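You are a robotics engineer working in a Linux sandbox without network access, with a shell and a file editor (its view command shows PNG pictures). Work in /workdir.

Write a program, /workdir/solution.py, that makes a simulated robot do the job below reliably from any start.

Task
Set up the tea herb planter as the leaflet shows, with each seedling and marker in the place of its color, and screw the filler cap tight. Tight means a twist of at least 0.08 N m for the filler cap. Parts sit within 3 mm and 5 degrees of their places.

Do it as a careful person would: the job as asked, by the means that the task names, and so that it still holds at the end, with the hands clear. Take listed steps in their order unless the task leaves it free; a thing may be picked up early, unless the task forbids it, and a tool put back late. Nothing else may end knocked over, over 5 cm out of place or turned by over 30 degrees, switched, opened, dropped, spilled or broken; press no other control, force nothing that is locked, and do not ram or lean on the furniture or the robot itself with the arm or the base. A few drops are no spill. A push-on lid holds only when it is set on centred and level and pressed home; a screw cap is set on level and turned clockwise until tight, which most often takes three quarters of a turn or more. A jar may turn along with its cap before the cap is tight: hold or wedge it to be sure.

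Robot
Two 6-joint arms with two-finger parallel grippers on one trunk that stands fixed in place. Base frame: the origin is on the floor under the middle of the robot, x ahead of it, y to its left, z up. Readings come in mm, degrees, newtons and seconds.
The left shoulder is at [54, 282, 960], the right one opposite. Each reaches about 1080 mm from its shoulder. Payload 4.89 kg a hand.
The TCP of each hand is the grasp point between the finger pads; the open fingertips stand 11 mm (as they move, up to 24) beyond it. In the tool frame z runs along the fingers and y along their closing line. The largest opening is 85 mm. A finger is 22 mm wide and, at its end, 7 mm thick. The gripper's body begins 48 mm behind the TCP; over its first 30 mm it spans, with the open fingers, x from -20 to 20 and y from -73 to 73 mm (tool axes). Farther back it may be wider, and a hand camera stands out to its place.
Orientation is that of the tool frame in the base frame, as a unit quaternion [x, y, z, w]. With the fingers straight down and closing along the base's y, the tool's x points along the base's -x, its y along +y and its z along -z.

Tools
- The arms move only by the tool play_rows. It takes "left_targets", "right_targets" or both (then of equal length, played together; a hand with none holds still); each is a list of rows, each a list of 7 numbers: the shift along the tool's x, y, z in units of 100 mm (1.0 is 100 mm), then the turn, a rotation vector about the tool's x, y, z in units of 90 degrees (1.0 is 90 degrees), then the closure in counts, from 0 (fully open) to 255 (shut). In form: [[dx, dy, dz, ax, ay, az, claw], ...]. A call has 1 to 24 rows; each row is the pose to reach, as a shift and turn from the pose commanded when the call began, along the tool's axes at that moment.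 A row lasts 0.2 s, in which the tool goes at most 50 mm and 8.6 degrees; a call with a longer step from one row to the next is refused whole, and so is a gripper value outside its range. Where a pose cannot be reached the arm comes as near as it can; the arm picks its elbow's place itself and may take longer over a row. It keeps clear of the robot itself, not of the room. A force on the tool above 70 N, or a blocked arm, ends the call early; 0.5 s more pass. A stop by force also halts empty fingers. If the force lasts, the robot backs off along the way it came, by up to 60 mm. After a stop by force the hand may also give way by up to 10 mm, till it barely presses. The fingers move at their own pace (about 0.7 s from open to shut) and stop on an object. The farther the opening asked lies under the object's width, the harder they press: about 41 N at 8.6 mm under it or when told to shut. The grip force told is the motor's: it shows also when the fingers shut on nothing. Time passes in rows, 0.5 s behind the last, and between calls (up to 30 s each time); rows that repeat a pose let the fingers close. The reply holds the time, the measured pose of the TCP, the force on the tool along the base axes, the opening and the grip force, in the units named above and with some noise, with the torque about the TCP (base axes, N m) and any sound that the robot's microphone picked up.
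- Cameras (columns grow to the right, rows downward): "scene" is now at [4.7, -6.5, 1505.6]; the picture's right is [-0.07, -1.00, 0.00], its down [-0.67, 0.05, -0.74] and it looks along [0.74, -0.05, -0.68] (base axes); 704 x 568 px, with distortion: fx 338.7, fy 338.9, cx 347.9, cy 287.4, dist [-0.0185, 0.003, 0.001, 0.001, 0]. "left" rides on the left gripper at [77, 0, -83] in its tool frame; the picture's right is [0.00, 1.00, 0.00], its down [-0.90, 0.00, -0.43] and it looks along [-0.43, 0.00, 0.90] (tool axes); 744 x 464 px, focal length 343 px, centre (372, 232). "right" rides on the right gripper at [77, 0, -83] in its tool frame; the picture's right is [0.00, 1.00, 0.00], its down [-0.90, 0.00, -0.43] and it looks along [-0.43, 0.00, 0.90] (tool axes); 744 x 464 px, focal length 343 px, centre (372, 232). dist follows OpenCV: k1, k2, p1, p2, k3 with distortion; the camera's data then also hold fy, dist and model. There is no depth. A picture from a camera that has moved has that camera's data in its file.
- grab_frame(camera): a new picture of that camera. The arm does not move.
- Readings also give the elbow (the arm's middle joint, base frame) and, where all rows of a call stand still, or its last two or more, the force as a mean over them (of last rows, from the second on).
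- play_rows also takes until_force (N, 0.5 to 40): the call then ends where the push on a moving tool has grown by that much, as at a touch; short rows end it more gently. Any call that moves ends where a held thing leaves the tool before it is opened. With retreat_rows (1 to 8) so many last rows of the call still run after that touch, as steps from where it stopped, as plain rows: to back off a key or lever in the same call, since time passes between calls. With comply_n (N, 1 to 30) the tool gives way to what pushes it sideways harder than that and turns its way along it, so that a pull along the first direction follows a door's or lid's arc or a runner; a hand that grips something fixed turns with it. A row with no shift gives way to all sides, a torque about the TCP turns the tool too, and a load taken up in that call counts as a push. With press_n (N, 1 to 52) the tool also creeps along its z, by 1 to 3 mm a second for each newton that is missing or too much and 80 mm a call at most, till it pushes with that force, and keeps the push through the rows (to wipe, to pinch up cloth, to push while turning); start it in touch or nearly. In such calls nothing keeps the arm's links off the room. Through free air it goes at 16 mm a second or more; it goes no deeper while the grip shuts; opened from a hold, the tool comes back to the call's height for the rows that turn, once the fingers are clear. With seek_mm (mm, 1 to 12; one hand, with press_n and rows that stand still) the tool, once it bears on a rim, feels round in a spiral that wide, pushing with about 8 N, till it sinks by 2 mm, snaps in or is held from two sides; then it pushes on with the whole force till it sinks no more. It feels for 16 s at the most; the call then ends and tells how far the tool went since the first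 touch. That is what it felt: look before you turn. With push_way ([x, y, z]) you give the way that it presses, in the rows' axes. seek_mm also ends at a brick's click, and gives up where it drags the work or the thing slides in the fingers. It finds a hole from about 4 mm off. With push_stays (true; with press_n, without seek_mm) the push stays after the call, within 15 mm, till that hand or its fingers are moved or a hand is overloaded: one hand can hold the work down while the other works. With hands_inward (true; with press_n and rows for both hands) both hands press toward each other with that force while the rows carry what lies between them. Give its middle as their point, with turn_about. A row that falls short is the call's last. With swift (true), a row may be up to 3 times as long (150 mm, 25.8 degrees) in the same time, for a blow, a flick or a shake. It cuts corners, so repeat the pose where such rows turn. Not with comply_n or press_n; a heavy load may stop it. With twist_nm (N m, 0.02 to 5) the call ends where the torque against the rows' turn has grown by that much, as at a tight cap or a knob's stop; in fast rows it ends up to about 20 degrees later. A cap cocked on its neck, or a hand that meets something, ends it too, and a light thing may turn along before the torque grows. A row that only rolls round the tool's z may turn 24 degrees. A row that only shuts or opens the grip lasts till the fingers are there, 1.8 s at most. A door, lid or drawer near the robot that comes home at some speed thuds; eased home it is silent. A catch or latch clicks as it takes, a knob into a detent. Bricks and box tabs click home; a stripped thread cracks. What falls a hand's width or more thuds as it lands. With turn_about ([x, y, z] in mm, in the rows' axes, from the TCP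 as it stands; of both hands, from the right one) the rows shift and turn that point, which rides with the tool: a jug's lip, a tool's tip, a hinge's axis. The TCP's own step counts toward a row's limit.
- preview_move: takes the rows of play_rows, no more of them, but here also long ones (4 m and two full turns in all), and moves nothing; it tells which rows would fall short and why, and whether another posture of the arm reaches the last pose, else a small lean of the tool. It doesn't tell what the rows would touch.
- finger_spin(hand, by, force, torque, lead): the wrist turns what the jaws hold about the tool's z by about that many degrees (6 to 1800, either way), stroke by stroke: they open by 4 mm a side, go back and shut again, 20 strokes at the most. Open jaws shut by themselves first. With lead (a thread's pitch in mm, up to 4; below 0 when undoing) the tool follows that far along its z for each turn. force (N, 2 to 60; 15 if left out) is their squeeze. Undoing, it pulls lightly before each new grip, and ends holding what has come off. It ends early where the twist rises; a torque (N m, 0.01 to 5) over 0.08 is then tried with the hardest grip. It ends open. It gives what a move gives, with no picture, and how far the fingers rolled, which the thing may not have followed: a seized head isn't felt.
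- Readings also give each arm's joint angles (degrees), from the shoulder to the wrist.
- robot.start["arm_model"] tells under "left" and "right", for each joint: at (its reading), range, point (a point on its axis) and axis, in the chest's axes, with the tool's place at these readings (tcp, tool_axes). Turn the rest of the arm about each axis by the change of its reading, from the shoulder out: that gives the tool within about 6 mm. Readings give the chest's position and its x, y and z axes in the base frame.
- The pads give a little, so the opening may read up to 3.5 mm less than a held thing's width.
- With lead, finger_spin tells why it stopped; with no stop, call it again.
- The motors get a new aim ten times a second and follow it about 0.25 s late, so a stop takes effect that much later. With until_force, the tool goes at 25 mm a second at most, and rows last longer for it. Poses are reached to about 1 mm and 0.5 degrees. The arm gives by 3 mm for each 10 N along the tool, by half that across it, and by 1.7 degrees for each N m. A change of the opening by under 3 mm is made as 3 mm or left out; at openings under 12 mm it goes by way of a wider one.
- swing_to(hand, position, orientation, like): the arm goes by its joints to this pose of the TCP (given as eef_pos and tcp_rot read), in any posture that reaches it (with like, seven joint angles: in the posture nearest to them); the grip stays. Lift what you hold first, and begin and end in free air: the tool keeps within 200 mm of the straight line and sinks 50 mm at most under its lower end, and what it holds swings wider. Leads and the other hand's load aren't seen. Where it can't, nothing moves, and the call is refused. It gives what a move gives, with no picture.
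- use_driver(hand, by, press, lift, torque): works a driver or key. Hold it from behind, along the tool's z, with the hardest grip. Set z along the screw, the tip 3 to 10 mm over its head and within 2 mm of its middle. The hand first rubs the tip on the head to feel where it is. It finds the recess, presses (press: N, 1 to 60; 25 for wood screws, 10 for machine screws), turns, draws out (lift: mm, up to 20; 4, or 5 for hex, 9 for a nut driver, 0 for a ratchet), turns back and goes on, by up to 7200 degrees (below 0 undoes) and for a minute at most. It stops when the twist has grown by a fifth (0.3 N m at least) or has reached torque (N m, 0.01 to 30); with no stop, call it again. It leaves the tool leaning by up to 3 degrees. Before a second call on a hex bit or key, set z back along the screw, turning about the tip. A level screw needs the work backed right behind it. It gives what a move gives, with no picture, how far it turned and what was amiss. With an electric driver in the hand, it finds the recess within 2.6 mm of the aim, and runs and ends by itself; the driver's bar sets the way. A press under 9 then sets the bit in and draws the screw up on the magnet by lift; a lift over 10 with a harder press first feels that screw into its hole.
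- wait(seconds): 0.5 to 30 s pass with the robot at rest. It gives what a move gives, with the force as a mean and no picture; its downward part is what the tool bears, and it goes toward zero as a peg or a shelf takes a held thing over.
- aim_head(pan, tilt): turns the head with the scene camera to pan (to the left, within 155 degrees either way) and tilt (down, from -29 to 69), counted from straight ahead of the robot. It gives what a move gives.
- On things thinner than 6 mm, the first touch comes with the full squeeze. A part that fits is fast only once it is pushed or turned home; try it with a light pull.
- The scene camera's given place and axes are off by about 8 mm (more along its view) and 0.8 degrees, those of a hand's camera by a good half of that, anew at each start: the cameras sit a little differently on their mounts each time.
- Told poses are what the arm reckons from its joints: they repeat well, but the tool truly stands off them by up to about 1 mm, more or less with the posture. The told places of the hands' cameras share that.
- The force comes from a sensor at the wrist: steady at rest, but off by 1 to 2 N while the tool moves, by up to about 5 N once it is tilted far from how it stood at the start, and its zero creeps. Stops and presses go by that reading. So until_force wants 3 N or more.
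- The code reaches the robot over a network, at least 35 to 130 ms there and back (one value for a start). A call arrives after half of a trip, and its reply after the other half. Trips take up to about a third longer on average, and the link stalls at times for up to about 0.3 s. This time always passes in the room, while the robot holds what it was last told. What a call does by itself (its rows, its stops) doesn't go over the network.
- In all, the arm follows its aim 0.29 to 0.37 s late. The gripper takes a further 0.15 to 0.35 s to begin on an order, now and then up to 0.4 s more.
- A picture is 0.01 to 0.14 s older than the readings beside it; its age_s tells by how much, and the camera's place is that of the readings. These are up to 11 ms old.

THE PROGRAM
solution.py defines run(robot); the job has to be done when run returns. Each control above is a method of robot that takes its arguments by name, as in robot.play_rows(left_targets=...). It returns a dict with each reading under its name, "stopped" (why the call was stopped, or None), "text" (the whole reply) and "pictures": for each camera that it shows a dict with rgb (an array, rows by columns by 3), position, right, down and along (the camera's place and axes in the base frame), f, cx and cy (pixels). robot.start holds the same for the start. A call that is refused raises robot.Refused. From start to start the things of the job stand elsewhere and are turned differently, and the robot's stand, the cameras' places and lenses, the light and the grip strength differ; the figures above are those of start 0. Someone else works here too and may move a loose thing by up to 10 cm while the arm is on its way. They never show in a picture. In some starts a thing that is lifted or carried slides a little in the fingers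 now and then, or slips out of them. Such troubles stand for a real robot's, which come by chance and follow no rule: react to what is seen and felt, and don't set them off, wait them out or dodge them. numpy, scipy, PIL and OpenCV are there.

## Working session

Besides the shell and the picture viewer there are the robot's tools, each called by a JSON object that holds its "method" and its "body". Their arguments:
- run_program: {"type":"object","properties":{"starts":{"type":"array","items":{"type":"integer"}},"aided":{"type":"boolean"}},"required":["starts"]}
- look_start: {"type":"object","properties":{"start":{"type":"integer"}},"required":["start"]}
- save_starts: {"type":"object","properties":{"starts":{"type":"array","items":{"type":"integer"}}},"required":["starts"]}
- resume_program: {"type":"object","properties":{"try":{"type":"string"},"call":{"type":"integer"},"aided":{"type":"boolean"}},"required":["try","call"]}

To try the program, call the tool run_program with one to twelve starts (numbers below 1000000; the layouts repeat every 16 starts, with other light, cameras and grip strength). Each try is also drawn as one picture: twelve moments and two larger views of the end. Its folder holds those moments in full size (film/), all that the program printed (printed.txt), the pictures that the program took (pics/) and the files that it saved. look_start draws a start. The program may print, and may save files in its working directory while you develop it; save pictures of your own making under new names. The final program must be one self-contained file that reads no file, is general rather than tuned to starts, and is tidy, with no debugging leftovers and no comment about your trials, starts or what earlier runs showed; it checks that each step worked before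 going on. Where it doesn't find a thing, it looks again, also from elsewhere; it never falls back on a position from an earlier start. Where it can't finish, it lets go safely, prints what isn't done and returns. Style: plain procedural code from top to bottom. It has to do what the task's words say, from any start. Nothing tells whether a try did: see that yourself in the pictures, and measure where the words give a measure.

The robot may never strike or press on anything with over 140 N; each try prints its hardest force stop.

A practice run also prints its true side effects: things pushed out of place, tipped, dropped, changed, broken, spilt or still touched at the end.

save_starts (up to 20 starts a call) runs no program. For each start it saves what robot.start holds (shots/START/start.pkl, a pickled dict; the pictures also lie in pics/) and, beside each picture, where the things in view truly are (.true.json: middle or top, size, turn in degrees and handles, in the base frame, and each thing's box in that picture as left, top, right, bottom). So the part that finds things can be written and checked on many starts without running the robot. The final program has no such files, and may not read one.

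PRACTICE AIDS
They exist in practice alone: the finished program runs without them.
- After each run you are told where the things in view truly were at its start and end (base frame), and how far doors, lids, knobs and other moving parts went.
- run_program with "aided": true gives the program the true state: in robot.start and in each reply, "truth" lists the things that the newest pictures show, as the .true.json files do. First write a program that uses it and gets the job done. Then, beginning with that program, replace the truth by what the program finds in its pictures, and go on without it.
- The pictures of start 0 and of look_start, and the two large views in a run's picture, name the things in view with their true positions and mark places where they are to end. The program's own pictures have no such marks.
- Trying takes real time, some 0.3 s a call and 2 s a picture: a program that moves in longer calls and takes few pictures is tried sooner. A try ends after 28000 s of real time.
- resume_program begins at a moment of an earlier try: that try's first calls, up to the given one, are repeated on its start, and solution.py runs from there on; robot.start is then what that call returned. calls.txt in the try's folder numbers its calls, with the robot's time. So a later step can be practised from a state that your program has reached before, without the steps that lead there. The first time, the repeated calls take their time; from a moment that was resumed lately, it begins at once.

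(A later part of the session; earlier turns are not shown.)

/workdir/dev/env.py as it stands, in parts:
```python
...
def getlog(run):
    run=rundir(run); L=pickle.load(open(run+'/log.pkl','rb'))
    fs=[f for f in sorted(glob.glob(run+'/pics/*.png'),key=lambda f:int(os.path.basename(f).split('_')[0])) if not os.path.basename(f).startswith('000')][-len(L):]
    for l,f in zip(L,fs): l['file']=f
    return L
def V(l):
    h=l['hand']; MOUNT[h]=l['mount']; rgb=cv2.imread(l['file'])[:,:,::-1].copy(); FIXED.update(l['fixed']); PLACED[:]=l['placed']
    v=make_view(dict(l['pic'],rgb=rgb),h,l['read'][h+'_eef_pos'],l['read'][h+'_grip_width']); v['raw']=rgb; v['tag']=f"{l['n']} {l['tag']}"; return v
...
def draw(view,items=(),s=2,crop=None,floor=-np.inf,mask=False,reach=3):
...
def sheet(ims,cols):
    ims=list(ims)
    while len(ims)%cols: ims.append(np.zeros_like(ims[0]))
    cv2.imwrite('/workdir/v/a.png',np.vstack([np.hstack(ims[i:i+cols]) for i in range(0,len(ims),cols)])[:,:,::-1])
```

```bash
cd /workdir; cat src/e_job.py src/z_dev.py; cat dev/env.py dev/sh.py dev/exp.sh
```

```text
# ---------------------------------------------------------------- finding things

FIXED = {}          # the poses of the deck, the trough and the rack, as last seen
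PLACED = []         # (kind, pose on the deck) of the parts that are in their places
BIG = ['deck', 'trough', 'rack']
ON_TABLE = ['pot', 'dome', 'cap', 'strainer']
IN_RACK = [herb + part for part in (' seedling', ' marker') for herb in HERBS] + ['gauge']
RACK_TOP = TABLE + 23
LOOKOUTS = {        # x, y, z, yaw and lean of the tool
    'left': [(740, 220, 1040, 0, 0), (860, 280, 1000, 0, 14), (800, 420, 1030, 0, 5), (900, 160, 1000, 0, 25)],
    'right': [(790, -350, 1030, 0, 0), (860, -410, 1000, 0, 5), (740, -220, 1040, 0, 0), (900, -280, 1000, 0, 25)],
}


def look_from(robot, hand, x, y, z, yaw, lean):
    if tool_pose(hand)[2, 3] < CLEAR:
        move(robot, hand, at_height(tool_pose(hand), CLEAR + 30), step=25)
    OPENING[hand] = 85
    travel(robot, hand, drawn_in(hand, pose(x, y, z) @ fingers_down(yaw, lean)))
    return look(robot, hand)


def on_planter():
    return [(kind, FIXED['deck'] @ seat) for kind, seat in PLACED]


def find(views, kind, near=None):
    """The poses of all things of a kind that stand in view; with near, those round that pose, nearest first."""
    xs, ys = ((640, 1220), (-640, 560)) if near is None else near[:2, 3:] + [-120, 120]
    rest, yaws, step, floor, slack = pose(z=TABLE), (0,), 2.5, -np.inf, [5, 5, 0, 0, 0, 0]
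    if kind in BIG:
        rest, yaws, step, slack = pose(z=TABLE + 16 * (kind == 'deck')), range(-60, 61, 4), 4, [20, 20, 0, 0, 0, 5]
    elif kind in IN_RACK:
        rest, floor = pose(z=TABLE + 5, yaw=yaw_of(FIXED['rack'])), RACK_TOP
    guesses = search(views, kind, rest, xs, ys, yaws, step, floor)
    if kind in BIG:
        fits = [fit(views, kind, guess, slack, reach=12) for guess in guesses[:3]]
        fits = sorted(fits, key=lambda f: -f[1])[:1]
        if near is not None:
            same = fit(views, kind, at_height(near, rest[2, 3]), slack, reach=6)
            fits = [same] if same[1] > max([0.5] + [share - 0.1 for _, share in fits]) else fits
    else:
        fits = [fit(views, kind, guess, slack, reach=8, floor=floor) for guess in guesses]
    found = []
    for T, share in fits:
        if share > 0.55 and all(norm(T[:3, 3] - other[:3, 3]) > 15 for other in found):
            found.append(T)
    return found if near is None else sorted(found, key=lambda T: norm(T[:2, 3] - near[:2, 3]))


def loose_things(views, hand, near=None):
    """The parts in view that are still to be placed by this hand."""
    if hand == 'right':
        FIXED['rack'] = (find(views, 'rack', FIXED['rack']) + [FIXED['rack']])[0]
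    views = [behind(view, bodies_of(on_planter())) for view in views]
    placed = [kind for kind, _ in PLACED]
    return [(kind, T) for kind in (ON_TABLE if hand == 'left' else IN_RACK)
            if placed.count(kind) < (4 if kind in ('pot', 'dome') else 1) for T in find(views, kind, near)]


def survey(robot, hand, wanted):
    """Looks over the hand's side of the table, from more places as long as the wanted kind isn't seen."""
    views = []
    for spot in LOOKOUTS[hand]:
        views.append(look_from(robot, hand, *spot))
        if len(views) > 1:
            things = loose_things(views[-2:], hand)
            if any(kind == wanted for kind, _ in things):
                return things
    raise Trouble(f'the {wanted} is nowhere to be seen')


def study_deck(robot, hand):
    """Looks at the lying deck from several sides, which tells how the hand's camera sits."""
    side = SIDE[hand]
    for y, z in ((180, 1040), (60, 1060), (260, 1060)):
        views = [look_from(robot, hand, 740, side * y - 60, z, 0, 0)]
        decks = find(views, 'deck') or search(views, 'deck', pose(z=TABLE + 16), (640, 1000), (-300, 200), range(-60, 61, 4), 4)
        if decks:
            for x, y, z, yaw, lean in ((0, 190, 140, 0, 0), (30, 90, 140, 80, 0), (10, 10, 140, 20, -15),
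                                       (0, -70, 150, 0, 20), (30, 50, 145, -110, 0)):
                views.append(look_from(robot, hand, *put(decks[0], [x, side * y, z + 25]), side * yaw, lean))
            FIXED['deck'], miss = calibrate(hand, views, decks[0])
            if miss < 0.5:
                return
    raise Trouble(f'the {hand} hand does not see the deck well')


def find_big(robot, hand, kind):
    for spot in ([] if kind == 'rack' else [(830, 150 * SIDE[hand], 1000, 0, 14)]) + LOOKOUTS[hand]:
        found = find([look_from(robot, hand, *spot)], kind)
        if found:
            FIXED[kind] = found[0]
            return
    raise Trouble(f'the {kind} is nowhere to be seen')


def locate_deck(view, hidden=()):
    """Measures the seated deck anew, as the planter slides easily. Returns whether it was seen well."""
    view = behind(view, bodies_of(on_planter() + list(hidden)), 6)
    T, share = fit([view], 'deck', at_height(pose(*FIXED['deck'][:3, 3], yaw=yaw_of(FIXED['deck'])), TABLE + 80),
                   [8, 8, 0.5, 0.05, 0.05, 2], reach=12)
    if share > 0.6:
        FIXED['deck'], FIXED['trough'] = T, T @ pose(z=-80)
    return share > 0.6


# ---------------------------------------------------------------- taking and setting down

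def grip_of(kind):
    return GRIPS[kind.split()[-1]]


def grip_pose(kind, yaw, lean):
    """The tool's pose in the frame of the thing that it holds."""
    grip = grip_of(kind)
    rise = 8 * np.cos(np.radians(lean)) + 11 * abs(np.sin(np.radians(lean)))
    return pose(*grip['at']) @ pose(z=rise) @ fingers_down(yaw, lean) @ pose(z=8 - tip_depth(grip['width']))


def turns_of(kind):
    """The turns about its own axis that make no difference to a thing."""
    return [pose(yaw=a) for a in (range(-180, 180, 15) if grip_of(kind)['width'] > 12 else [0])]


def plan_grasp(hand, kind, T, things, seat):
    """The grip that has the most room both where the thing is and where it goes."""
    grip, turns = grip_of(kind), turns_of(kind)
    here = bodies_of([(k, U) for k, U in things + list(FIXED.items()) + on_planter()
                      if k != kind or norm(U[:2, 3] - T[:2, 3]) > 20])
    there = bodies_of([('deck', FIXED['deck'])] + on_planter())
    best = (np.inf, None)
    for yaw in {'deck': [90], 'trough': [-90], 'marker': [90, -90]}.get(kind.split()[-1], [0]):
        for lean in grip['leans']:
            G = grip_pose(kind, yaw, lean)
            hang = max(G[2, 3], 30) if seat is not None else 30
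            cost, tool = best_pose(hand, [T @ turn @ G for turn in turns], grip['open'], here, hang)
            cost += abs(lean) / 2 + max(0, lean - 20)
            if seat is not None and cost < best[0]:
                cost += best_pose(hand, [FIXED['deck'] @ seat @ turn @ G for turn in turns], grip['release'], there, hang)[0]
            if cost < best[0]:
                best = (cost, tool)
    return best


def take(robot, hand, kind, T, things, seat=None):
    """Grips a thing last seen at T, following it if it has been moved. Returns its pose in the tool's frame, or
    None if it is not in the hand."""
    grip = grip_of(kind)
    floor = RACK_TOP if kind in IN_RACK else -np.inf
    set_fingers(robot, hand, grip['open'])
    for _ in range(4):
        cost, tool = plan_grasp(hand, kind, T, things, seat)
        if tool is None:
            raise Trouble(f'the {kind} is out of reach')
        above = tool[2, 3] + 55
        if norm(tool_pose(hand)[:3, 3] - at_height(tool, above)[:3, 3]) > 8:
            travel(robot, hand, at_height(tool, above))
        view = look(robot, hand)
        seen = find([view], kind, T)
        if not seen:
            return None
        others = [(k, U) for k, U in loose_things([view], hand, T)
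                  if all(norm(U[:2, 3] - V[:2, 3]) > 8 for _, V in things + [(kind, seen[0])])]
        things = things + others
        shift, T, before = norm(seen[0][:2, 3] - T[:2, 3]), seen[0], T
        if shift < 6 and not others:
            tool = T @ inv(before) @ tool
            break
    else:
        return None
    settle(robot, hand, at_height(tool, above))
    if move(robot, hand, tool, step=5, until_force=4):
        move(robot, hand, at_height(tool, above), step=20)
        return None
    width = set_fingers(robot, hand, grip['hold'])
    if not still_held(hand, kind) or width > grip['width'] + 3:
        set_fingers(robot, hand, grip['open'])
        move(robot, hand, at_height(tool, above), step=20)
        return None
    held = inv(tool_pose(hand)) @ T
    return pose(y=-put(held, grip['at'])[1]) @ held


def still_held(hand, kind):
    grip = grip_of(kind)
    return READINGS[hand + '_grip_width'] > grip['width'] - 2.2


def set_down(robot, hand, kind, held, seat, depth, short=0.0):
    """Lowers the held part into its seat on the deck, which it enters that deep, and lets go that short of it."""
    grip = grip_of(kind)
    hang = max(inv(held)[2, 3], 30)
    there = bodies_of([('deck', FIXED['deck'])] + on_planter())
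    _, tool = best_pose(hand, [FIXED['deck'] @ seat @ turn @ inv(held) for turn in turns_of(kind)], grip['release'], there, hang)
    if tool is None:
        raise Trouble(f'the place of the {kind} is out of reach')
    on_deck = inv(FIXED['deck']) @ tool
    travel(robot, hand, pose(z=depth + 25) @ tool, hang)
    view = look(robot, hand)
    if not still_held(hand, kind):
        return False
    if not locate_deck(view, [(kind, view['tool'] @ held)]):
        raise Trouble('the deck is not where it was')
    for dx, dy in ((0, 0), (1.2, 0), (-1.2, 0), (0, 1.2), (0, -1.2), (2.4, 0), (-2.4, 0)):
        tool = FIXED['deck'] @ on_deck @ pose(dx, dy)
        settle(robot, hand, pose(z=depth + 4) @ tool)
        move(robot, hand, pose(z=short) @ tool, step=2, until_force=4)
        if tool_pose(hand)[2, 3] - tool[2, 3] < short + 3:
            break
    else:
        raise Trouble(f'the {kind} does not go into its place')
    set_fingers(robot, hand, grip['release'])
    move(robot, hand, pose(z=70) @ tool_pose(hand), step=12)
    view = look(robot, hand)
    return True


def place(robot, hand, kind, seat, depth, short=0.0):
    """Brings one part of a kind to its seat."""
    for _ in range(4):
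        things = survey(robot, hand, kind)
        T = min((T for k, T in things if k == kind), key=lambda T: T[0, 3])
        held = take(robot, hand, kind, T, things, seat)
        if held is not None and set_down(robot, hand, kind, held, seat, depth, short):
            PLACED.append((kind, seat))
            return
    raise Trouble(f'the {kind} could not be placed')


# ---------------------------------------------------------------- the steps

def slide_path(start, end, things):
    """Poses of the trough on its way between the other things."""
    points = np.vstack(bodies_of(things))[:, :2]
    path = []
    for k in np.linspace(0, 1, 11)[1:]:
        x, y = start[:2, 3] + k * (end[:2, 3] - start[:2, 3])
        yaw = yaw_of(start) + min(1, 1.5 * k) * (yaw_of(end) - yaw_of(start))
        choices = []
        for dy in range(-40, 41, 4):
            for turn in (0, -3, 3, -6, 6):
                T = pose(x, y + dy, TABLE, yaw=yaw + turn)
                gap = (abs((points - T[:2, 3]) @ T[:2, :2]) - [65, 180]).max(1).min()
                jump = norm((put(T, [-63, 150, 0]) - put((path or [start])[-1], [-63, 150, 0]))[1:])
                choices.append((max(0, 14 - gap) ** 2 + abs(dy) / 10 + abs(turn) / 2 + jump / 8, len(choices), T))
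        path.append(min(choices)[2])
    return path


def make_room_for_handle(robot):
    """Draws the deck forward by its handle's ends if the trough stands too near for a grip on its faces."""
    deck = FIXED['deck']
    if room(deck @ grip_pose('deck', 90, 0), GRIPS['deck']['open'], put(FIXED['trough'], BODIES['trough'][0])) > 4:
        return
    tool = deck @ pose(51, 0, 6 + tip_depth(70)) @ fingers_down(0)
    set_fingers(robot, 'right', 85)
    travel(robot, 'right', pose(z=50) @ tool)
    if not move(robot, 'right', tool, step=5, until_force=4):
        set_fingers(robot, 'right', 66)
        move(robot, 'right', pose(-28) @ tool, step=5)
        set_fingers(robot, 'right', 85)
        FIXED['deck'] = pose(-28) @ deck


def put_deck_on(robot, things):
    """The trough stands too far off for the work to come: one hand lifts the deck, the other draws the trough
    into its place, and the deck goes on it there."""
    for _ in range(3):
        make_room_for_handle(robot)
        deck_held = take(robot, 'right', 'deck', FIXED['deck'], things)
        if deck_held is not None:
            break
        find_big(robot, 'right', 'deck')
    else:
        raise Trouble('the deck could not be taken')
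    lying = tool_pose('right') @ deck_held
    lying = pose(*lying[:2, 3], TABLE, yaw=yaw_of(lying))
    path = slide_path(FIXED['trough'], lying, things + [('rack', FIXED['rack'])])
    aside = path[-1] @ pose(0, -65, 80 + 36)
    move(robot, 'right', at_height(tool_pose('right'), (aside @ inv(deck_held))[2, 3]), step=12)
    move(robot, 'right', aside @ inv(deck_held), step=15)
    FIXED['deck'] = aside

    for _ in range(3):
        wall_held = take(robot, 'left', 'trough', FIXED['trough'], things)
        if wall_held is not None:
            break
        find_big(robot, 'left', 'trough')
    else:
        raise Trouble('the trough could not be taken')
    start = tool_pose('left') @ wall_held
    path = slide_path(start, lying, things + [('rack', FIXED['rack'])])
    move(robot, 'left', *[at_height(T, start[2, 3]) @ inv(wall_held) for T in path], step=12)
    trough = tool_pose('left') @ wall_held
    set_fingers(robot, 'left', GRIPS['trough']['release'])

    travel(robot, 'left', trough @ pose(31, 168, 240) @ fingers_down(0, -10))
    move(robot, 'right', trough @ pose(45, -65, 80 + 36) @ inv(deck_held), step=15)
    view = look(robot, 'left')
    trough, share = fit([behind(view, [put(tool_pose('right') @ deck_held, block((-68, 68), (-183, 183), (-16, 0)))])],
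                        'trough', trough, [5, 5, 0.5, 0, 0, 2])
    if share < 0.5:
        raise Trouble('the trough is not where it was drawn')
    goal = trough @ pose(z=80 + 14)
    settle(robot, 'right', goal @ inv(deck_held))
    deck, share = fit([look(robot, 'left')], 'deck', goal, [5, 5, 5, 2, 1, 2])
    tool = goal @ inv(deck) @ tool_pose('right')
    for dx, dy in ((0, 0), (1.5, 0), (-1.5, 0), (0, 1.5), (0, -1.5)):
        settle(robot, 'right', pose(dx, dy) @ tool)
        move(robot, 'right', pose(dx, dy, -15) @ tool, step=1.5, until_force=5)
        if tool[2, 3] - tool_pose('right')[2, 3] > 11:
            break
    else:
        raise Trouble('the deck does not go onto the trough')
    set_fingers(robot, 'right', GRIPS['deck']['release'])
    FIXED['deck'] = trough @ pose(z=80)
    park(robot, 'right')
    if not locate_deck(look(robot, 'left')):
        raise Trouble('the deck does not sit on the trough')


def screw_cap_tight(robot):
    """The left hand holds the planter down while the right one turns the cap."""
    set_fingers(robot, 'left', 0)
    press = FIXED['deck'] @ pose(-18, 102, tip_depth(0)) @ fingers_down(-90)
    travel(robot, 'left', pose(z=4) @ press)
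    play(robot, 'left', [tool_pose('left')] * 8, press_n=15, push_stays=True)
    set_fingers(robot, 'right', 58)
    grip = pose(*NECK, 21 + tip_depth(45)) @ fingers_down(0)
    travel(robot, 'right', FIXED['deck'] @ pose(z=70) @ grip)
    locate_deck(look(robot, 'right'))
    settle(robot, 'right', FIXED['deck'] @ pose(z=25) @ grip)
    move(robot, 'right', FIXED['deck'] @ grip, step=4, until_force=4)
    for _ in range(3):
        READINGS.update(robot.finger_spin(hand='right', by=900, force=20, torque=0.16, lead=3))
        if 'torque asked' in (READINGS['stopped'] or ''):
            break
    else:
        raise Trouble('the cap does not get tight')
    PLACED[-1] = ('cap', pose(*NECK, 4.5))
    move(robot, 'right', pose(z=70) @ tool_pose('right'), step=15)
    look(robot, 'right')
    park(robot, 'right')


def run(robot):
    READINGS.update(robot.start)
    try:
        park(robot, 'left')
        study_deck(robot, 'right')
        find_big(robot, 'right', 'trough')
        find_big(robot, 'right', 'rack')
        park(robot, 'right')
        deck = FIXED['deck']
        study_deck(robot, 'left')
        things = survey(robot, 'left', 'pot')
        park(robot, 'left')
        put_deck_on(robot, things)
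        place(robot, 'left', 'strainer', pose(*NECK, -16), 28, 7)
        place(robot, 'left', 'cap', pose(*NECK, 11.5), 2, -1)
        screw_cap_tight(robot)
        for y in ROWS[::-1]:
            place(robot, 'left', 'pot', pose(8, y, -40), 40)
        park(robot, 'left')
        for herb, y in zip(HERBS, ROWS):
            place(robot, 'right', herb + ' seedling', pose(8, y, -36), 49, 0.5)
        park(robot, 'right')
        for y in ROWS[::-1]:
            place(robot, 'left', 'dome', pose(8, y, 2.5), 40)
        park(robot, 'left')
        for herb, y in zip(HERBS, ROWS):
            place(robot, 'right', herb + ' marker', pose(-44, y, -22), 22)
        place(robot, 'right', 'gauge', pose(*GAUGE_HOLE, -61.5), 61.5)
        park(robot, 'right')
    except (Trouble, robot.Refused) as trouble:
        print('Not done:', trouble)


# ================= development hooks =================
import sys, pickle, time, traceback
np.set_printoptions(precision=1, suppress=True, linewidth=160)
DEV = dict(log=[], truth=[], lines=[])
def dev(*a):
    DEV['lines'].append(f"{READINGS.get('clock', 0):6.1f} " + ' '.join(str(x) for x in a))
HEIGHT = dict(pot=53, dome=47, cap=27, strainer=40, gauge=105, seedling=78, marker=44)
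def P6(T): return np.r_[T[:3, 3], turn_of(T)]
def short(x):
    if isinstance(x, np.ndarray) and x.shape == (4, 4): return str(P6(x))
    if isinstance(x, (float, np.floating)): return f'{x:.2f}'
    if isinstance(x, (tuple, list)): return '(' + ' '.join(short(y) for y in x[:9]) + ')'
    return str(x)[:60]
def look(robot, hand):
    r = robot.grab_frame(camera=hand); picture = r['pictures'][hand]
    f = sys._getframe(1); names = []
    while f and f.f_code.co_name != 'run':
        names.append(f.f_code.co_name + (':' + f.f_locals['kind'] if isinstance(f.f_locals.get('kind'), str) else '')); f = f.f_back
    held = sys._getframe(1).f_locals.get('held')
    DEV['log'].append(dict(n=len(DEV['log']), tag=[n for n in names if not n.startswith(('look_from', 'wrapped'))][0], hand=hand, pic={k: v for k, v in picture.items() if k != 'rgb'},
        read={k: v for k, v in READINGS.items() if k.startswith(hand) or k == 'clock'}, truth=r.get('truth'), mount=MOUNT[hand], held=held, fixed=dict(FIXED), placed=list(PLACED)))
    if held is not None and r.get('truth') and 'kind' in sys._getframe(1).f_locals and READINGS[hand + '_grip_width'] < grip_of(sys._getframe(1).f_locals['kind'])['width'] + 3:
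        kind = sys._getframe(1).f_locals['kind']; T = tool_pose(hand) @ held
        c = put(T, [0, 0, (HEIGHT.get(kind.split()[-1], 0)) / 2])
        t = min(r['truth'], key=lambda t: norm(c - t['centre']))
        dev('INHAND', kind, t['name'], np.round(t['centre'] - c), t['tilt'])
    dev('look', DEV['log'][-1]['n'], hand, DEV['log'][-1]['tag'], 'w', READINGS[hand + '_grip_width'], 'gf', READINGS[hand + '_grip_force'])
    return make_view(picture, hand, READINGS[hand + '_eef_pos'], READINGS[hand + '_grip_width'])
def trace(name, show):
    fn = globals()[name]
    def wrapped(*a, **k):
        r = fn(*a, **k)
        s = show(a, k, r)
        if s: dev(name, s)
        return r
    globals()[name] = wrapped
trace('play', lambda a, k, r: (r or k) and f"{a[1]} {list(k)} z {READINGS[a[1] + '_eef_pos'][2]} of {a[2][-1][2, 3]:.1f} F {READINGS[a[1] + '_contact_force']} {(r or '')[:60]}")
trace('set_fingers', lambda a, k, r: f"{a[1]} {a[2]} -> {r} gf {READINGS[a[1] + '_grip_force']}")
trace('calibrate', lambda a, k, r: f"{a[0]} {short(r)} {short(MOUNT[a[0]])}")
trace('plan_grasp', lambda a, k, r: f"{a[1]} at {short(a[2])} cost {r[0]:.0f} {None if r[1] is None else yaw_and_lean(a[0], r[1])}")
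trace('locate_deck', lambda a, k, r: f"{r} {short(FIXED['deck'])}")
trace('take', lambda a, k, r: f"{a[2]} {short(r)}")
trace('survey', lambda a, k, r: ' '.join(f"{k[:3]}{k.split()[-1][0]}{T[0,3]:.0f},{T[1,3]:.0f}" for k, T in r))
trace('fit', lambda a, k, r: sys._getframe(2).f_code.co_name not in ('find', 'calibrate') and f"{a[1]} share {r[1]:.2f} moved {short(inv(a[2]) @ r[0])}")
real_run = run
def run(robot):
    t0 = time.process_time()
    try:
        real_run(robot)
    except Exception:
        print(traceback.format_exc()[-900:])
    pickle.dump(DEV['log'], open('log.pkl', 'wb')); open('trace.txt', 'w').write('\n'.join(DEV['lines']) + '\n')
    print('placed', len(PLACED), 'cpu', round(time.process_time() - t0))
import sys,pickle,time,warnings,os,glob
for f in ('a_geo','b_kinds','c_see','d_move','e_job'): exec(open(f'/workdir/src/{f}.py').read())
np.set_printoptions(precision=1,suppress=True,linewidth=180)
def rundir(r): return sorted(glob.glob(f'/workdir/runs/{r}*'))[0] if not os.path.isdir(str(r)) else r
def getlog(run):
    run=rundir(run); L=pickle.load(open(run+'/log.pkl','rb'))
    fs=[f for f in sorted(glob.glob(run+'/pics/*.png'),key=lambda f:int(os.path.basename(f).split('_')[0])) if not os.path.basename(f).startswith('000')][-len(L):]
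    for l,f in zip(L,fs): l['file']=f
    return L
def V(l):
    h=l['hand']; MOUNT[h]=l['mount']; rgb=cv2.imread(l['file'])[:,:,::-1].copy(); FIXED.update(l['fixed']); PLACED[:]=l['placed']
    v=make_view(dict(l['pic'],rgb=rgb),h,l['read'][h+'_eef_pos'],l['read'][h+'_grip_width']); v['raw']=rgb; v['tag']=f"{l['n']} {l['tag']}"; return v
def P6(T): return np.r_[T[:3,3],turn_of(T)]
def draw(view,items=(),s=2,crop=None,floor=-np.inf,mask=False,reach=3):
    im=view['raw'].copy()
    if mask:
        e=cv2.morphologyEx(view['free'],cv2.MORPH_GRADIENT,np.ones((2,2)))>0; im[e]=(0,255,255)
    im=cv2.resize(im,None,fx=s,fy=s,interpolation=cv2.INTER_CUBIC if s>1 else cv2.INTER_AREA)
    for kind,T in items:
        for u,v in (match(view,kind,T,reach,floor)[1]+.5)*s-.5: cv2.circle(im,(int(u*16),int(v*16)),20,(0,255,0),-1,cv2.LINE_AA,4)
        for _,uv,n,_ in outline(view,kind,T,floor):
            for u,v in (uv+.5)*s-.5:
                if abs(u)<1e4 and abs(v)<1e4: cv2.circle(im,(int(u*16),int(v*16)),14,(255,0,0),-1,cv2.LINE_AA,4)
    if crop is not None:
        if np.isscalar(crop):
            c=project(view,put(items[0][1],SHAPES[items[0][0]][0][0].mean(0)[None]))[0]
            im=cv2.getRectSubPix(im,(int(crop*s),int(crop*s)),(float(c[0]*s),float(c[1]*s)))
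        else: im=im[int(crop[1]*s):int(crop[1]*s)+int((crop[3]-crop[1])*s),int(crop[0]*s):int(crop[0]*s)+int((crop[2]-crop[0])*s)].copy()
    cv2.putText(im,view.get('tag',''),(4,14),0,0.5,(255,255,0),1)
    return im
def sheet(ims,cols):
    ims=list(ims)
    while len(ims)%cols: ims.append(np.zeros_like(ims[0]))
    cv2.imwrite('/workdir/v/a.png',np.vstack([np.hstack(ims[i:i+cols]) for i in range(0,len(ims),cols)])[:,:,::-1])
# sh.py run cols scale [crop=..] n n a-b
exec(open('/workdir/dev/env.py').read())
L=getlog(sys.argv[1]); ims=[]; crop=None
for a in sys.argv[4:]:
    if a.startswith('crop='): crop=list(map(int,a[5:].split(','))); continue
    if a[0].isdigit(): ns=range(int(a.split('-')[0]),int(a.split('-')[-1])+1)
    else: ns=[l['n'] for l in L if a in l['tag']]
    for n in ns:
        if n<len(L): ims.append(draw(V(L[n]),(),float(sys.argv[3]),crop))
sheet(ims,int(sys.argv[2]))
#!/bin/bash
# exp.sh file: build with hooks, then replace real_run by the experiment
cd /workdir; dev/build.sh >/dev/null; cat $1 >> solution.py; python3 -m pyflakes solution.py 2>/dev/null | grep -v redefin
```

```bash
cd /workdir; ls runs | tail -30; ls runs/020_start3 runs/020_start3/film; cat dev/x6.py; tail -60 runs/020_start3/trace.txt
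```

```text
018_start4
018_start5
019_start1
019_start3
019_start4
019_start5
020_start1
020_start3
020_start4
020_start5
020_start6
020_start7
020_start8
020_start9
021_start10
021_start11
021_start12
021_start13
021_start14
021_start15
021_start5
021_start7
022_start10
022_start12
022_start14
022_start7
023_start10
023_start12
023_start14
023_start7
runs/020_start3:
calls.txt
film
film.png
log.pkl
pics
printed.txt
solution.py
trace.txt

runs/020_start3/film:
00_0s.png
01_37s.png
02_63s.png
03_108s.png
04_155s.png
05_193s.png
06_336s.png
07_416s.png
08_583s.png
09_802s.png
10_890s.png
11_1030s.png

def real_run(robot):
    READINGS.update(robot.start)
    h = 'left'
    look_from(robot, h, 760, 240, 1030, 0, 0)
    def pots(): return [t for t in READINGS['truth'] if t['name'] == 'net pot']
    out = []
    for k in range(54):
        standing = sorted([t for t in pots() if t['tilt'] < 5 and t['foot_top_z'][0] < 742], key=lambda t: t['centre'][0])
        if not standing: break
        T = pose(*standing[k % len(standing)]['centre'][:2], TABLE)
        v, dz, op, hold = (('A', 0, 52, 36), ('B', 0, 52, 28), ('C', -15, 63, 49))[k % 3]
        tool = T @ pose(z=dz, yaw=45) @ grip_pose('pot', 0, 0)
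        set_fingers(robot, h, op)
        move(robot, h, at_height(tool, 880))
        if min(norm(t['centre'][:2] - T[:2, 3]) for t in pots()) > 3: continue
        move(robot, h, tool, step=12)
        set_fingers(robot, h, hold)
        held = inv(tool_pose(h)) @ T; last = np.zeros(4); gone = False
        for name, goal in (('lift', pose(z=110) @ tool), ('go', pose(120, 60, 110) @ tool), ('back', pose(z=110) @ tool), ('down', pose(z=12) @ tool)):
            if goal is None: READINGS.update(robot.wait(seconds=2))
            else:
                try: move(robot, h, goal, step=25)
                except Trouble as e: out.append(str(e)[30:90])
            c = put(tool_pose(h) @ held, [0, 0, 26.5])
            t = min(pots(), key=lambda t: norm(c - t['centre']))
            now = np.r_[t['centre'] - c, t['tilt']]
            if abs(now - last).max() > 2.2:
                out.append(f"#{k}{v} {name} t{READINGS['clock']:.0f} {np.round(now)} w{READINGS[h + '_grip_width']}"); last = now
            if norm(now[:3]) > 30: gone = True; dev(READINGS['text']); break
        if not gone: move(robot, h, tool, step=5)
        set_fingers(robot, h, op)
        move(robot, h, at_height(tool_pose(h), 880), step=25)
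    print(k + 1, 'lifts', '; '.join(out))
 880.5 fit deck share 0.98 moved [-0.1  0.7  0.7  0.  -0.  -0.1]
 880.5 locate_deck True [779.7 -60.2 820.7   0.   -0.   -3.5]
 888.0 play right ['until_force'] z 857.2 of 857.8 F [-0.4, -0.6, -0.8] 
 890.3 set_fingers right 14 -> 13.9 gf 0.1
 892.4 look 104 right set_down:yellow marker w 13.9 gf 0.1
 897.1 look 105 right survey w 84.7 gf 0.1
 898.8 look 106 right survey w 84.7 gf 0.1
 898.8 survey purm771,-443 redm879,-409 gaug895,-459 gaug1193,191
 901.9 set_fingers right 24 -> 23.5 gf 0.2
 901.9 plan_grasp purple marker at [ 770.8 -443.1  745.     0.     0.    17.8] cost 51 [-72.2 -30. ]
 906.9 look 107 right take:purple marker w 23.5 gf 0.0
 906.9 plan_grasp purple marker at [ 770.8 -443.5  745.     0.     0.    17.8] cost 52 [107.8 -30. ]
 918.2 look 108 right take:purple marker w 23.5 gf 0.0
 918.2 plan_grasp purple marker at [ 770.3 -442.7  745.     0.     0.    17.8] cost 52 [107.8 -30. ]
 918.2 look 109 right take:purple marker w 23.5 gf 0.0
 926.2 play right ['until_force'] z 804.6 of 804.5 F [-0.2, -0.1, -0.7] 
 927.8 set_fingers right 0 -> 5.1 gf 21.6
 927.8 take purple marker [ -22.9    0.    55.6 -110.3  110.3  -29.9]
 934.6 INHAND purple marker seedling dome [ 50.  -3. -20.] 0
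 934.6 look 110 right set_down:purple marker w 4.8 gf 21.6
 934.6 fit deck share 1.00 moved [-0.5  0.4  0.1  0.  -0.  -0.1]
 934.6 locate_deck True [779.3 -59.8 820.1   0.   -0.   -3.6]
 942.2 play right ['until_force'] z 857.8 of 857.7 F [-0.5, -0.8, 1.1] 
 943.8 set_fingers right 14 -> 13.9 gf 0.0
 945.9 look 111 right set_down:purple marker w 13.9 gf 0.0
 950.0 look 112 right survey w 84.7 gf 0.1
 951.7 look 113 right survey w 84.7 gf 0.1
 951.7 survey redm879,-409 gaug895,-459 gaug1197,202
 954.4 set_fingers right 24 -> 24.1 gf 0.0
 954.4 plan_grasp red marker at [ 878.6 -408.7  745.     0.     0.    17.8] cost 52 [107.8 -30. ]
 960.2 look 114 right take:red marker w 24.1 gf 0.2
 960.2 plan_grasp red marker at [ 876.9 -408.9  745.     0.     0.    17.8] cost 52 [107.8 -30. ]
 960.2 look 115 right take:red marker w 24.1 gf 0.2
 968.1 play right ['until_force'] z 804.0 of 804.5 F [-0.1, -0.2, -0.6] 
 969.9 set_fingers right 0 -> 5.1 gf 20.8
 969.9 take red marker [ -22.6    0.1   55.1 -110.1  110.5  -29.9]
 976.0 INHAND red marker seedling dome [ 51.  -3. -20.] 0
 976.0 look 116 right set_down:red marker w 4.8 gf 21.4
 976.0 fit deck share 1.00 moved [-0.3 -0.2  0.2  0.  -0.  -0.1]
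 976.0 locate_deck True [779.  -59.9 820.2   0.   -0.   -3.6]
 983.4 play right ['until_force'] z 857.1 of 857.2 F [-0.2, -0.3, -0.3] 
 984.9 set_fingers right 14 -> 13.9 gf 0.1
 987.1 look 117 right set_down:red marker w 13.9 gf 0.2
 991.1 look 118 right survey w 85.3 gf 0.0
 992.8 look 119 right survey w 85.3 gf 0.1
 992.8 survey gaug895,-459 gaug1198,200
 995.4 set_fingers right 32 -> 31.6 gf 0.1
 995.4 plan_grasp gauge at [ 895.1 -458.9  745.     0.     0.    17.8] cost 6 [2.8 0. ]
 998.3 look 120 right take:gauge w 31.6 gf 0.1
1003.0 play right ['until_force'] z 838.8 of 839.2 F [-0.7, 0.4, -0.3] 
1005.0 set_fingers right 10 -> 13.9 gf 19.6
1005.0 take gauge [ -0.3   0.3  93.9  23.1 178.4  -0.3]
1011.3 INHAND gauge filler strainer [ 61.  -3. -74.] 0
1011.3 look 121 right set_down:gauge w 13.9 gf 19.4
1011.3 fit deck share 1.00 moved [ 1.2 -0.3 -0.  -0.   0.   0. ]
1011.3 locate_deck True [780.3 -60.3 820.   -0.    0.   -3.6]
1020.2 play right ['until_force'] z 874.2 of 874.0 F [-0.6, 0.3, -0.4] 
1023.5 play right ['until_force'] z 854.2 of 852.4 F [0.1, 0.3, 0.0] stopped in row 12 (right hand): the force on the tool change
1025.2 set_fingers right 24 -> 23.5 gf 0.0
1027.4 look 122 right set_down:gauge w 23.5 gf 0.1
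```

View /workdir/start0/pics/000_scene.png

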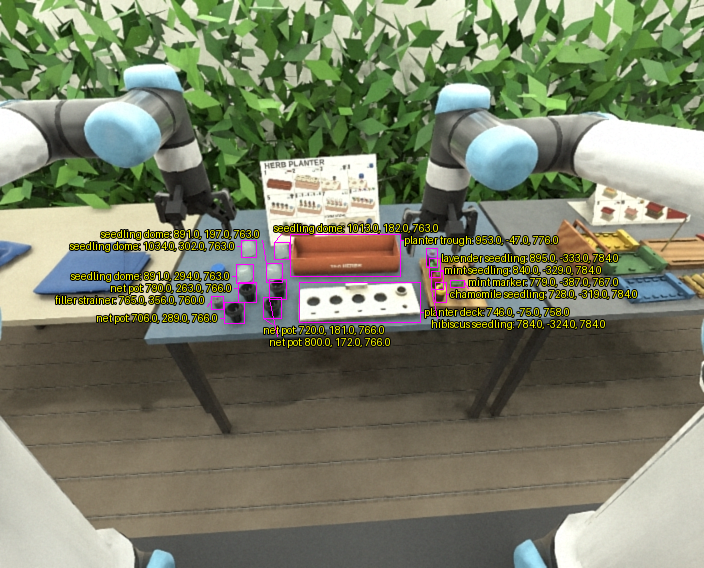

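View /workdir/runs/020_start3/film.png

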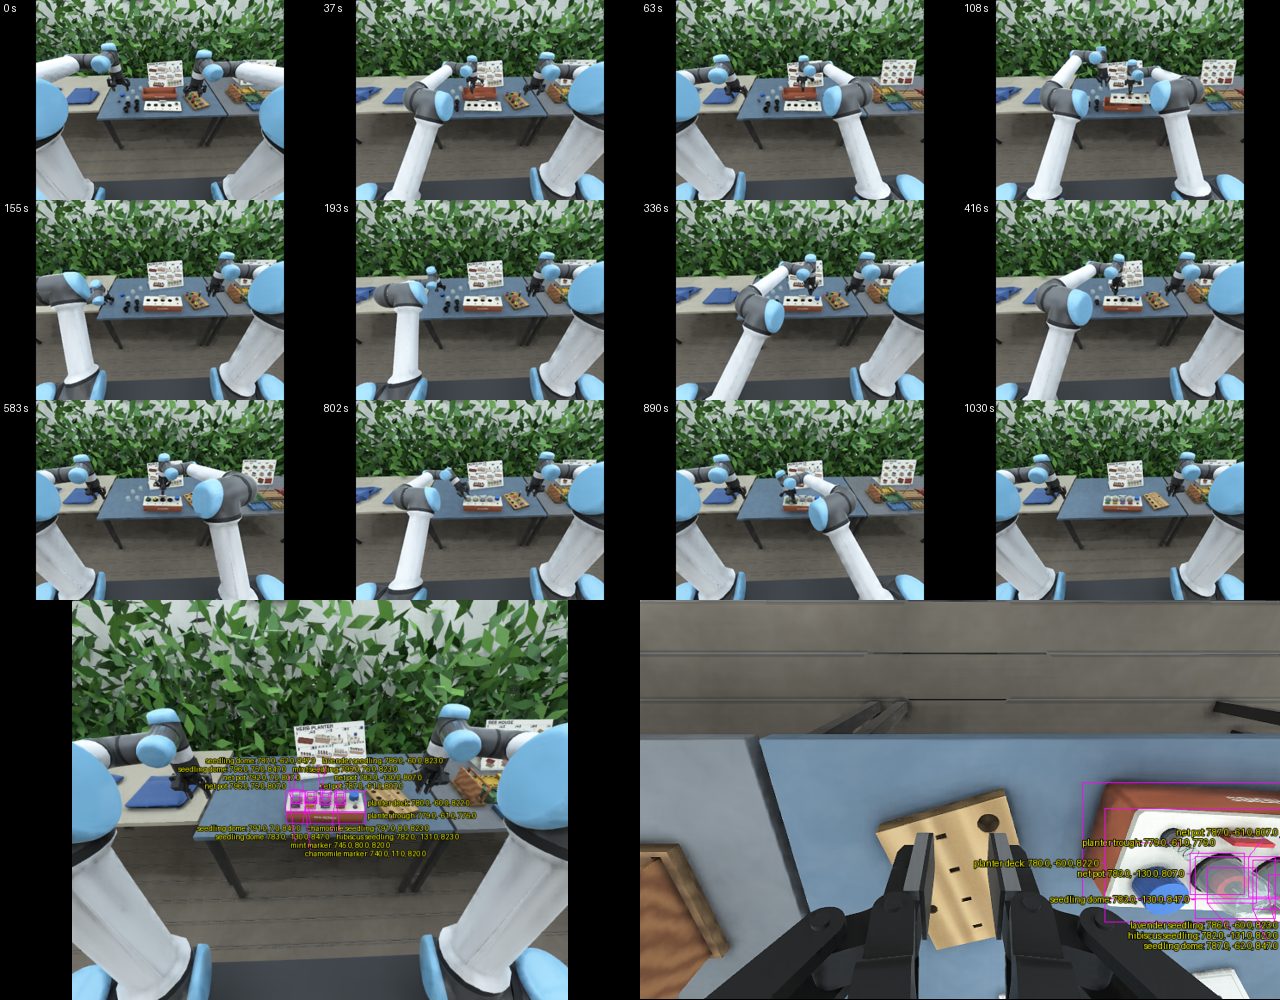

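```bash
cd /workdir; cat > dev/t12.py <<'E'
exec(open('/workdir/dev/env.py').read())
L=getlog('020_start3'); ims=[]
for l in L:
    if 'take:purple marker' in l['tag'] or 'take:red marker' in l['tag'] or l['n'] in (105,106,112,121,122):
        v=V(l)
        ims.append(draw(v,(),1.0,(150,0,600,330)))
sheet(ims[:9],3)
E
python3 dev/t12.py; cat runs/*/trace.txt | grep -o "stopped in row.*" | sed 's/[0-9]\+/N/g' | sort | uniq -c | sort -rn | head; grep -h "left the tool" runs/02*/trace.txt | head -3 | cut -c1-600
```

```text
     26 stopped in row N (right hand): the held thing left the tool;
     19 stopped in row N (left hand): the force on the tool changed 
     16 stopped in row N (right hand): the force on the tool change
     15 stopped in row N (left hand): the held thing left the tool; 
      9 stopped in row N (left hand): the held thing left the tool; the commanded pose is now the measured one
      3 stopped in row N (left hand): the force on the tool changed
      2 stopped in row N (right hand): the force on the tool changed
 228.4 play left [] z 916.3 of 916.9 F [-0.3, 0.1, 0.5] stopped in row 4 (left hand): the held thing left the tool; 
stopped in row 4 (left hand): the held thing left the tool; the commanded pose is now the measured one
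 371.0 play left [] z 916.4 of 916.9 F [0.0, 0.0, 0.1] stopped in row 7 (left hand): the held thing left the tool; 
```

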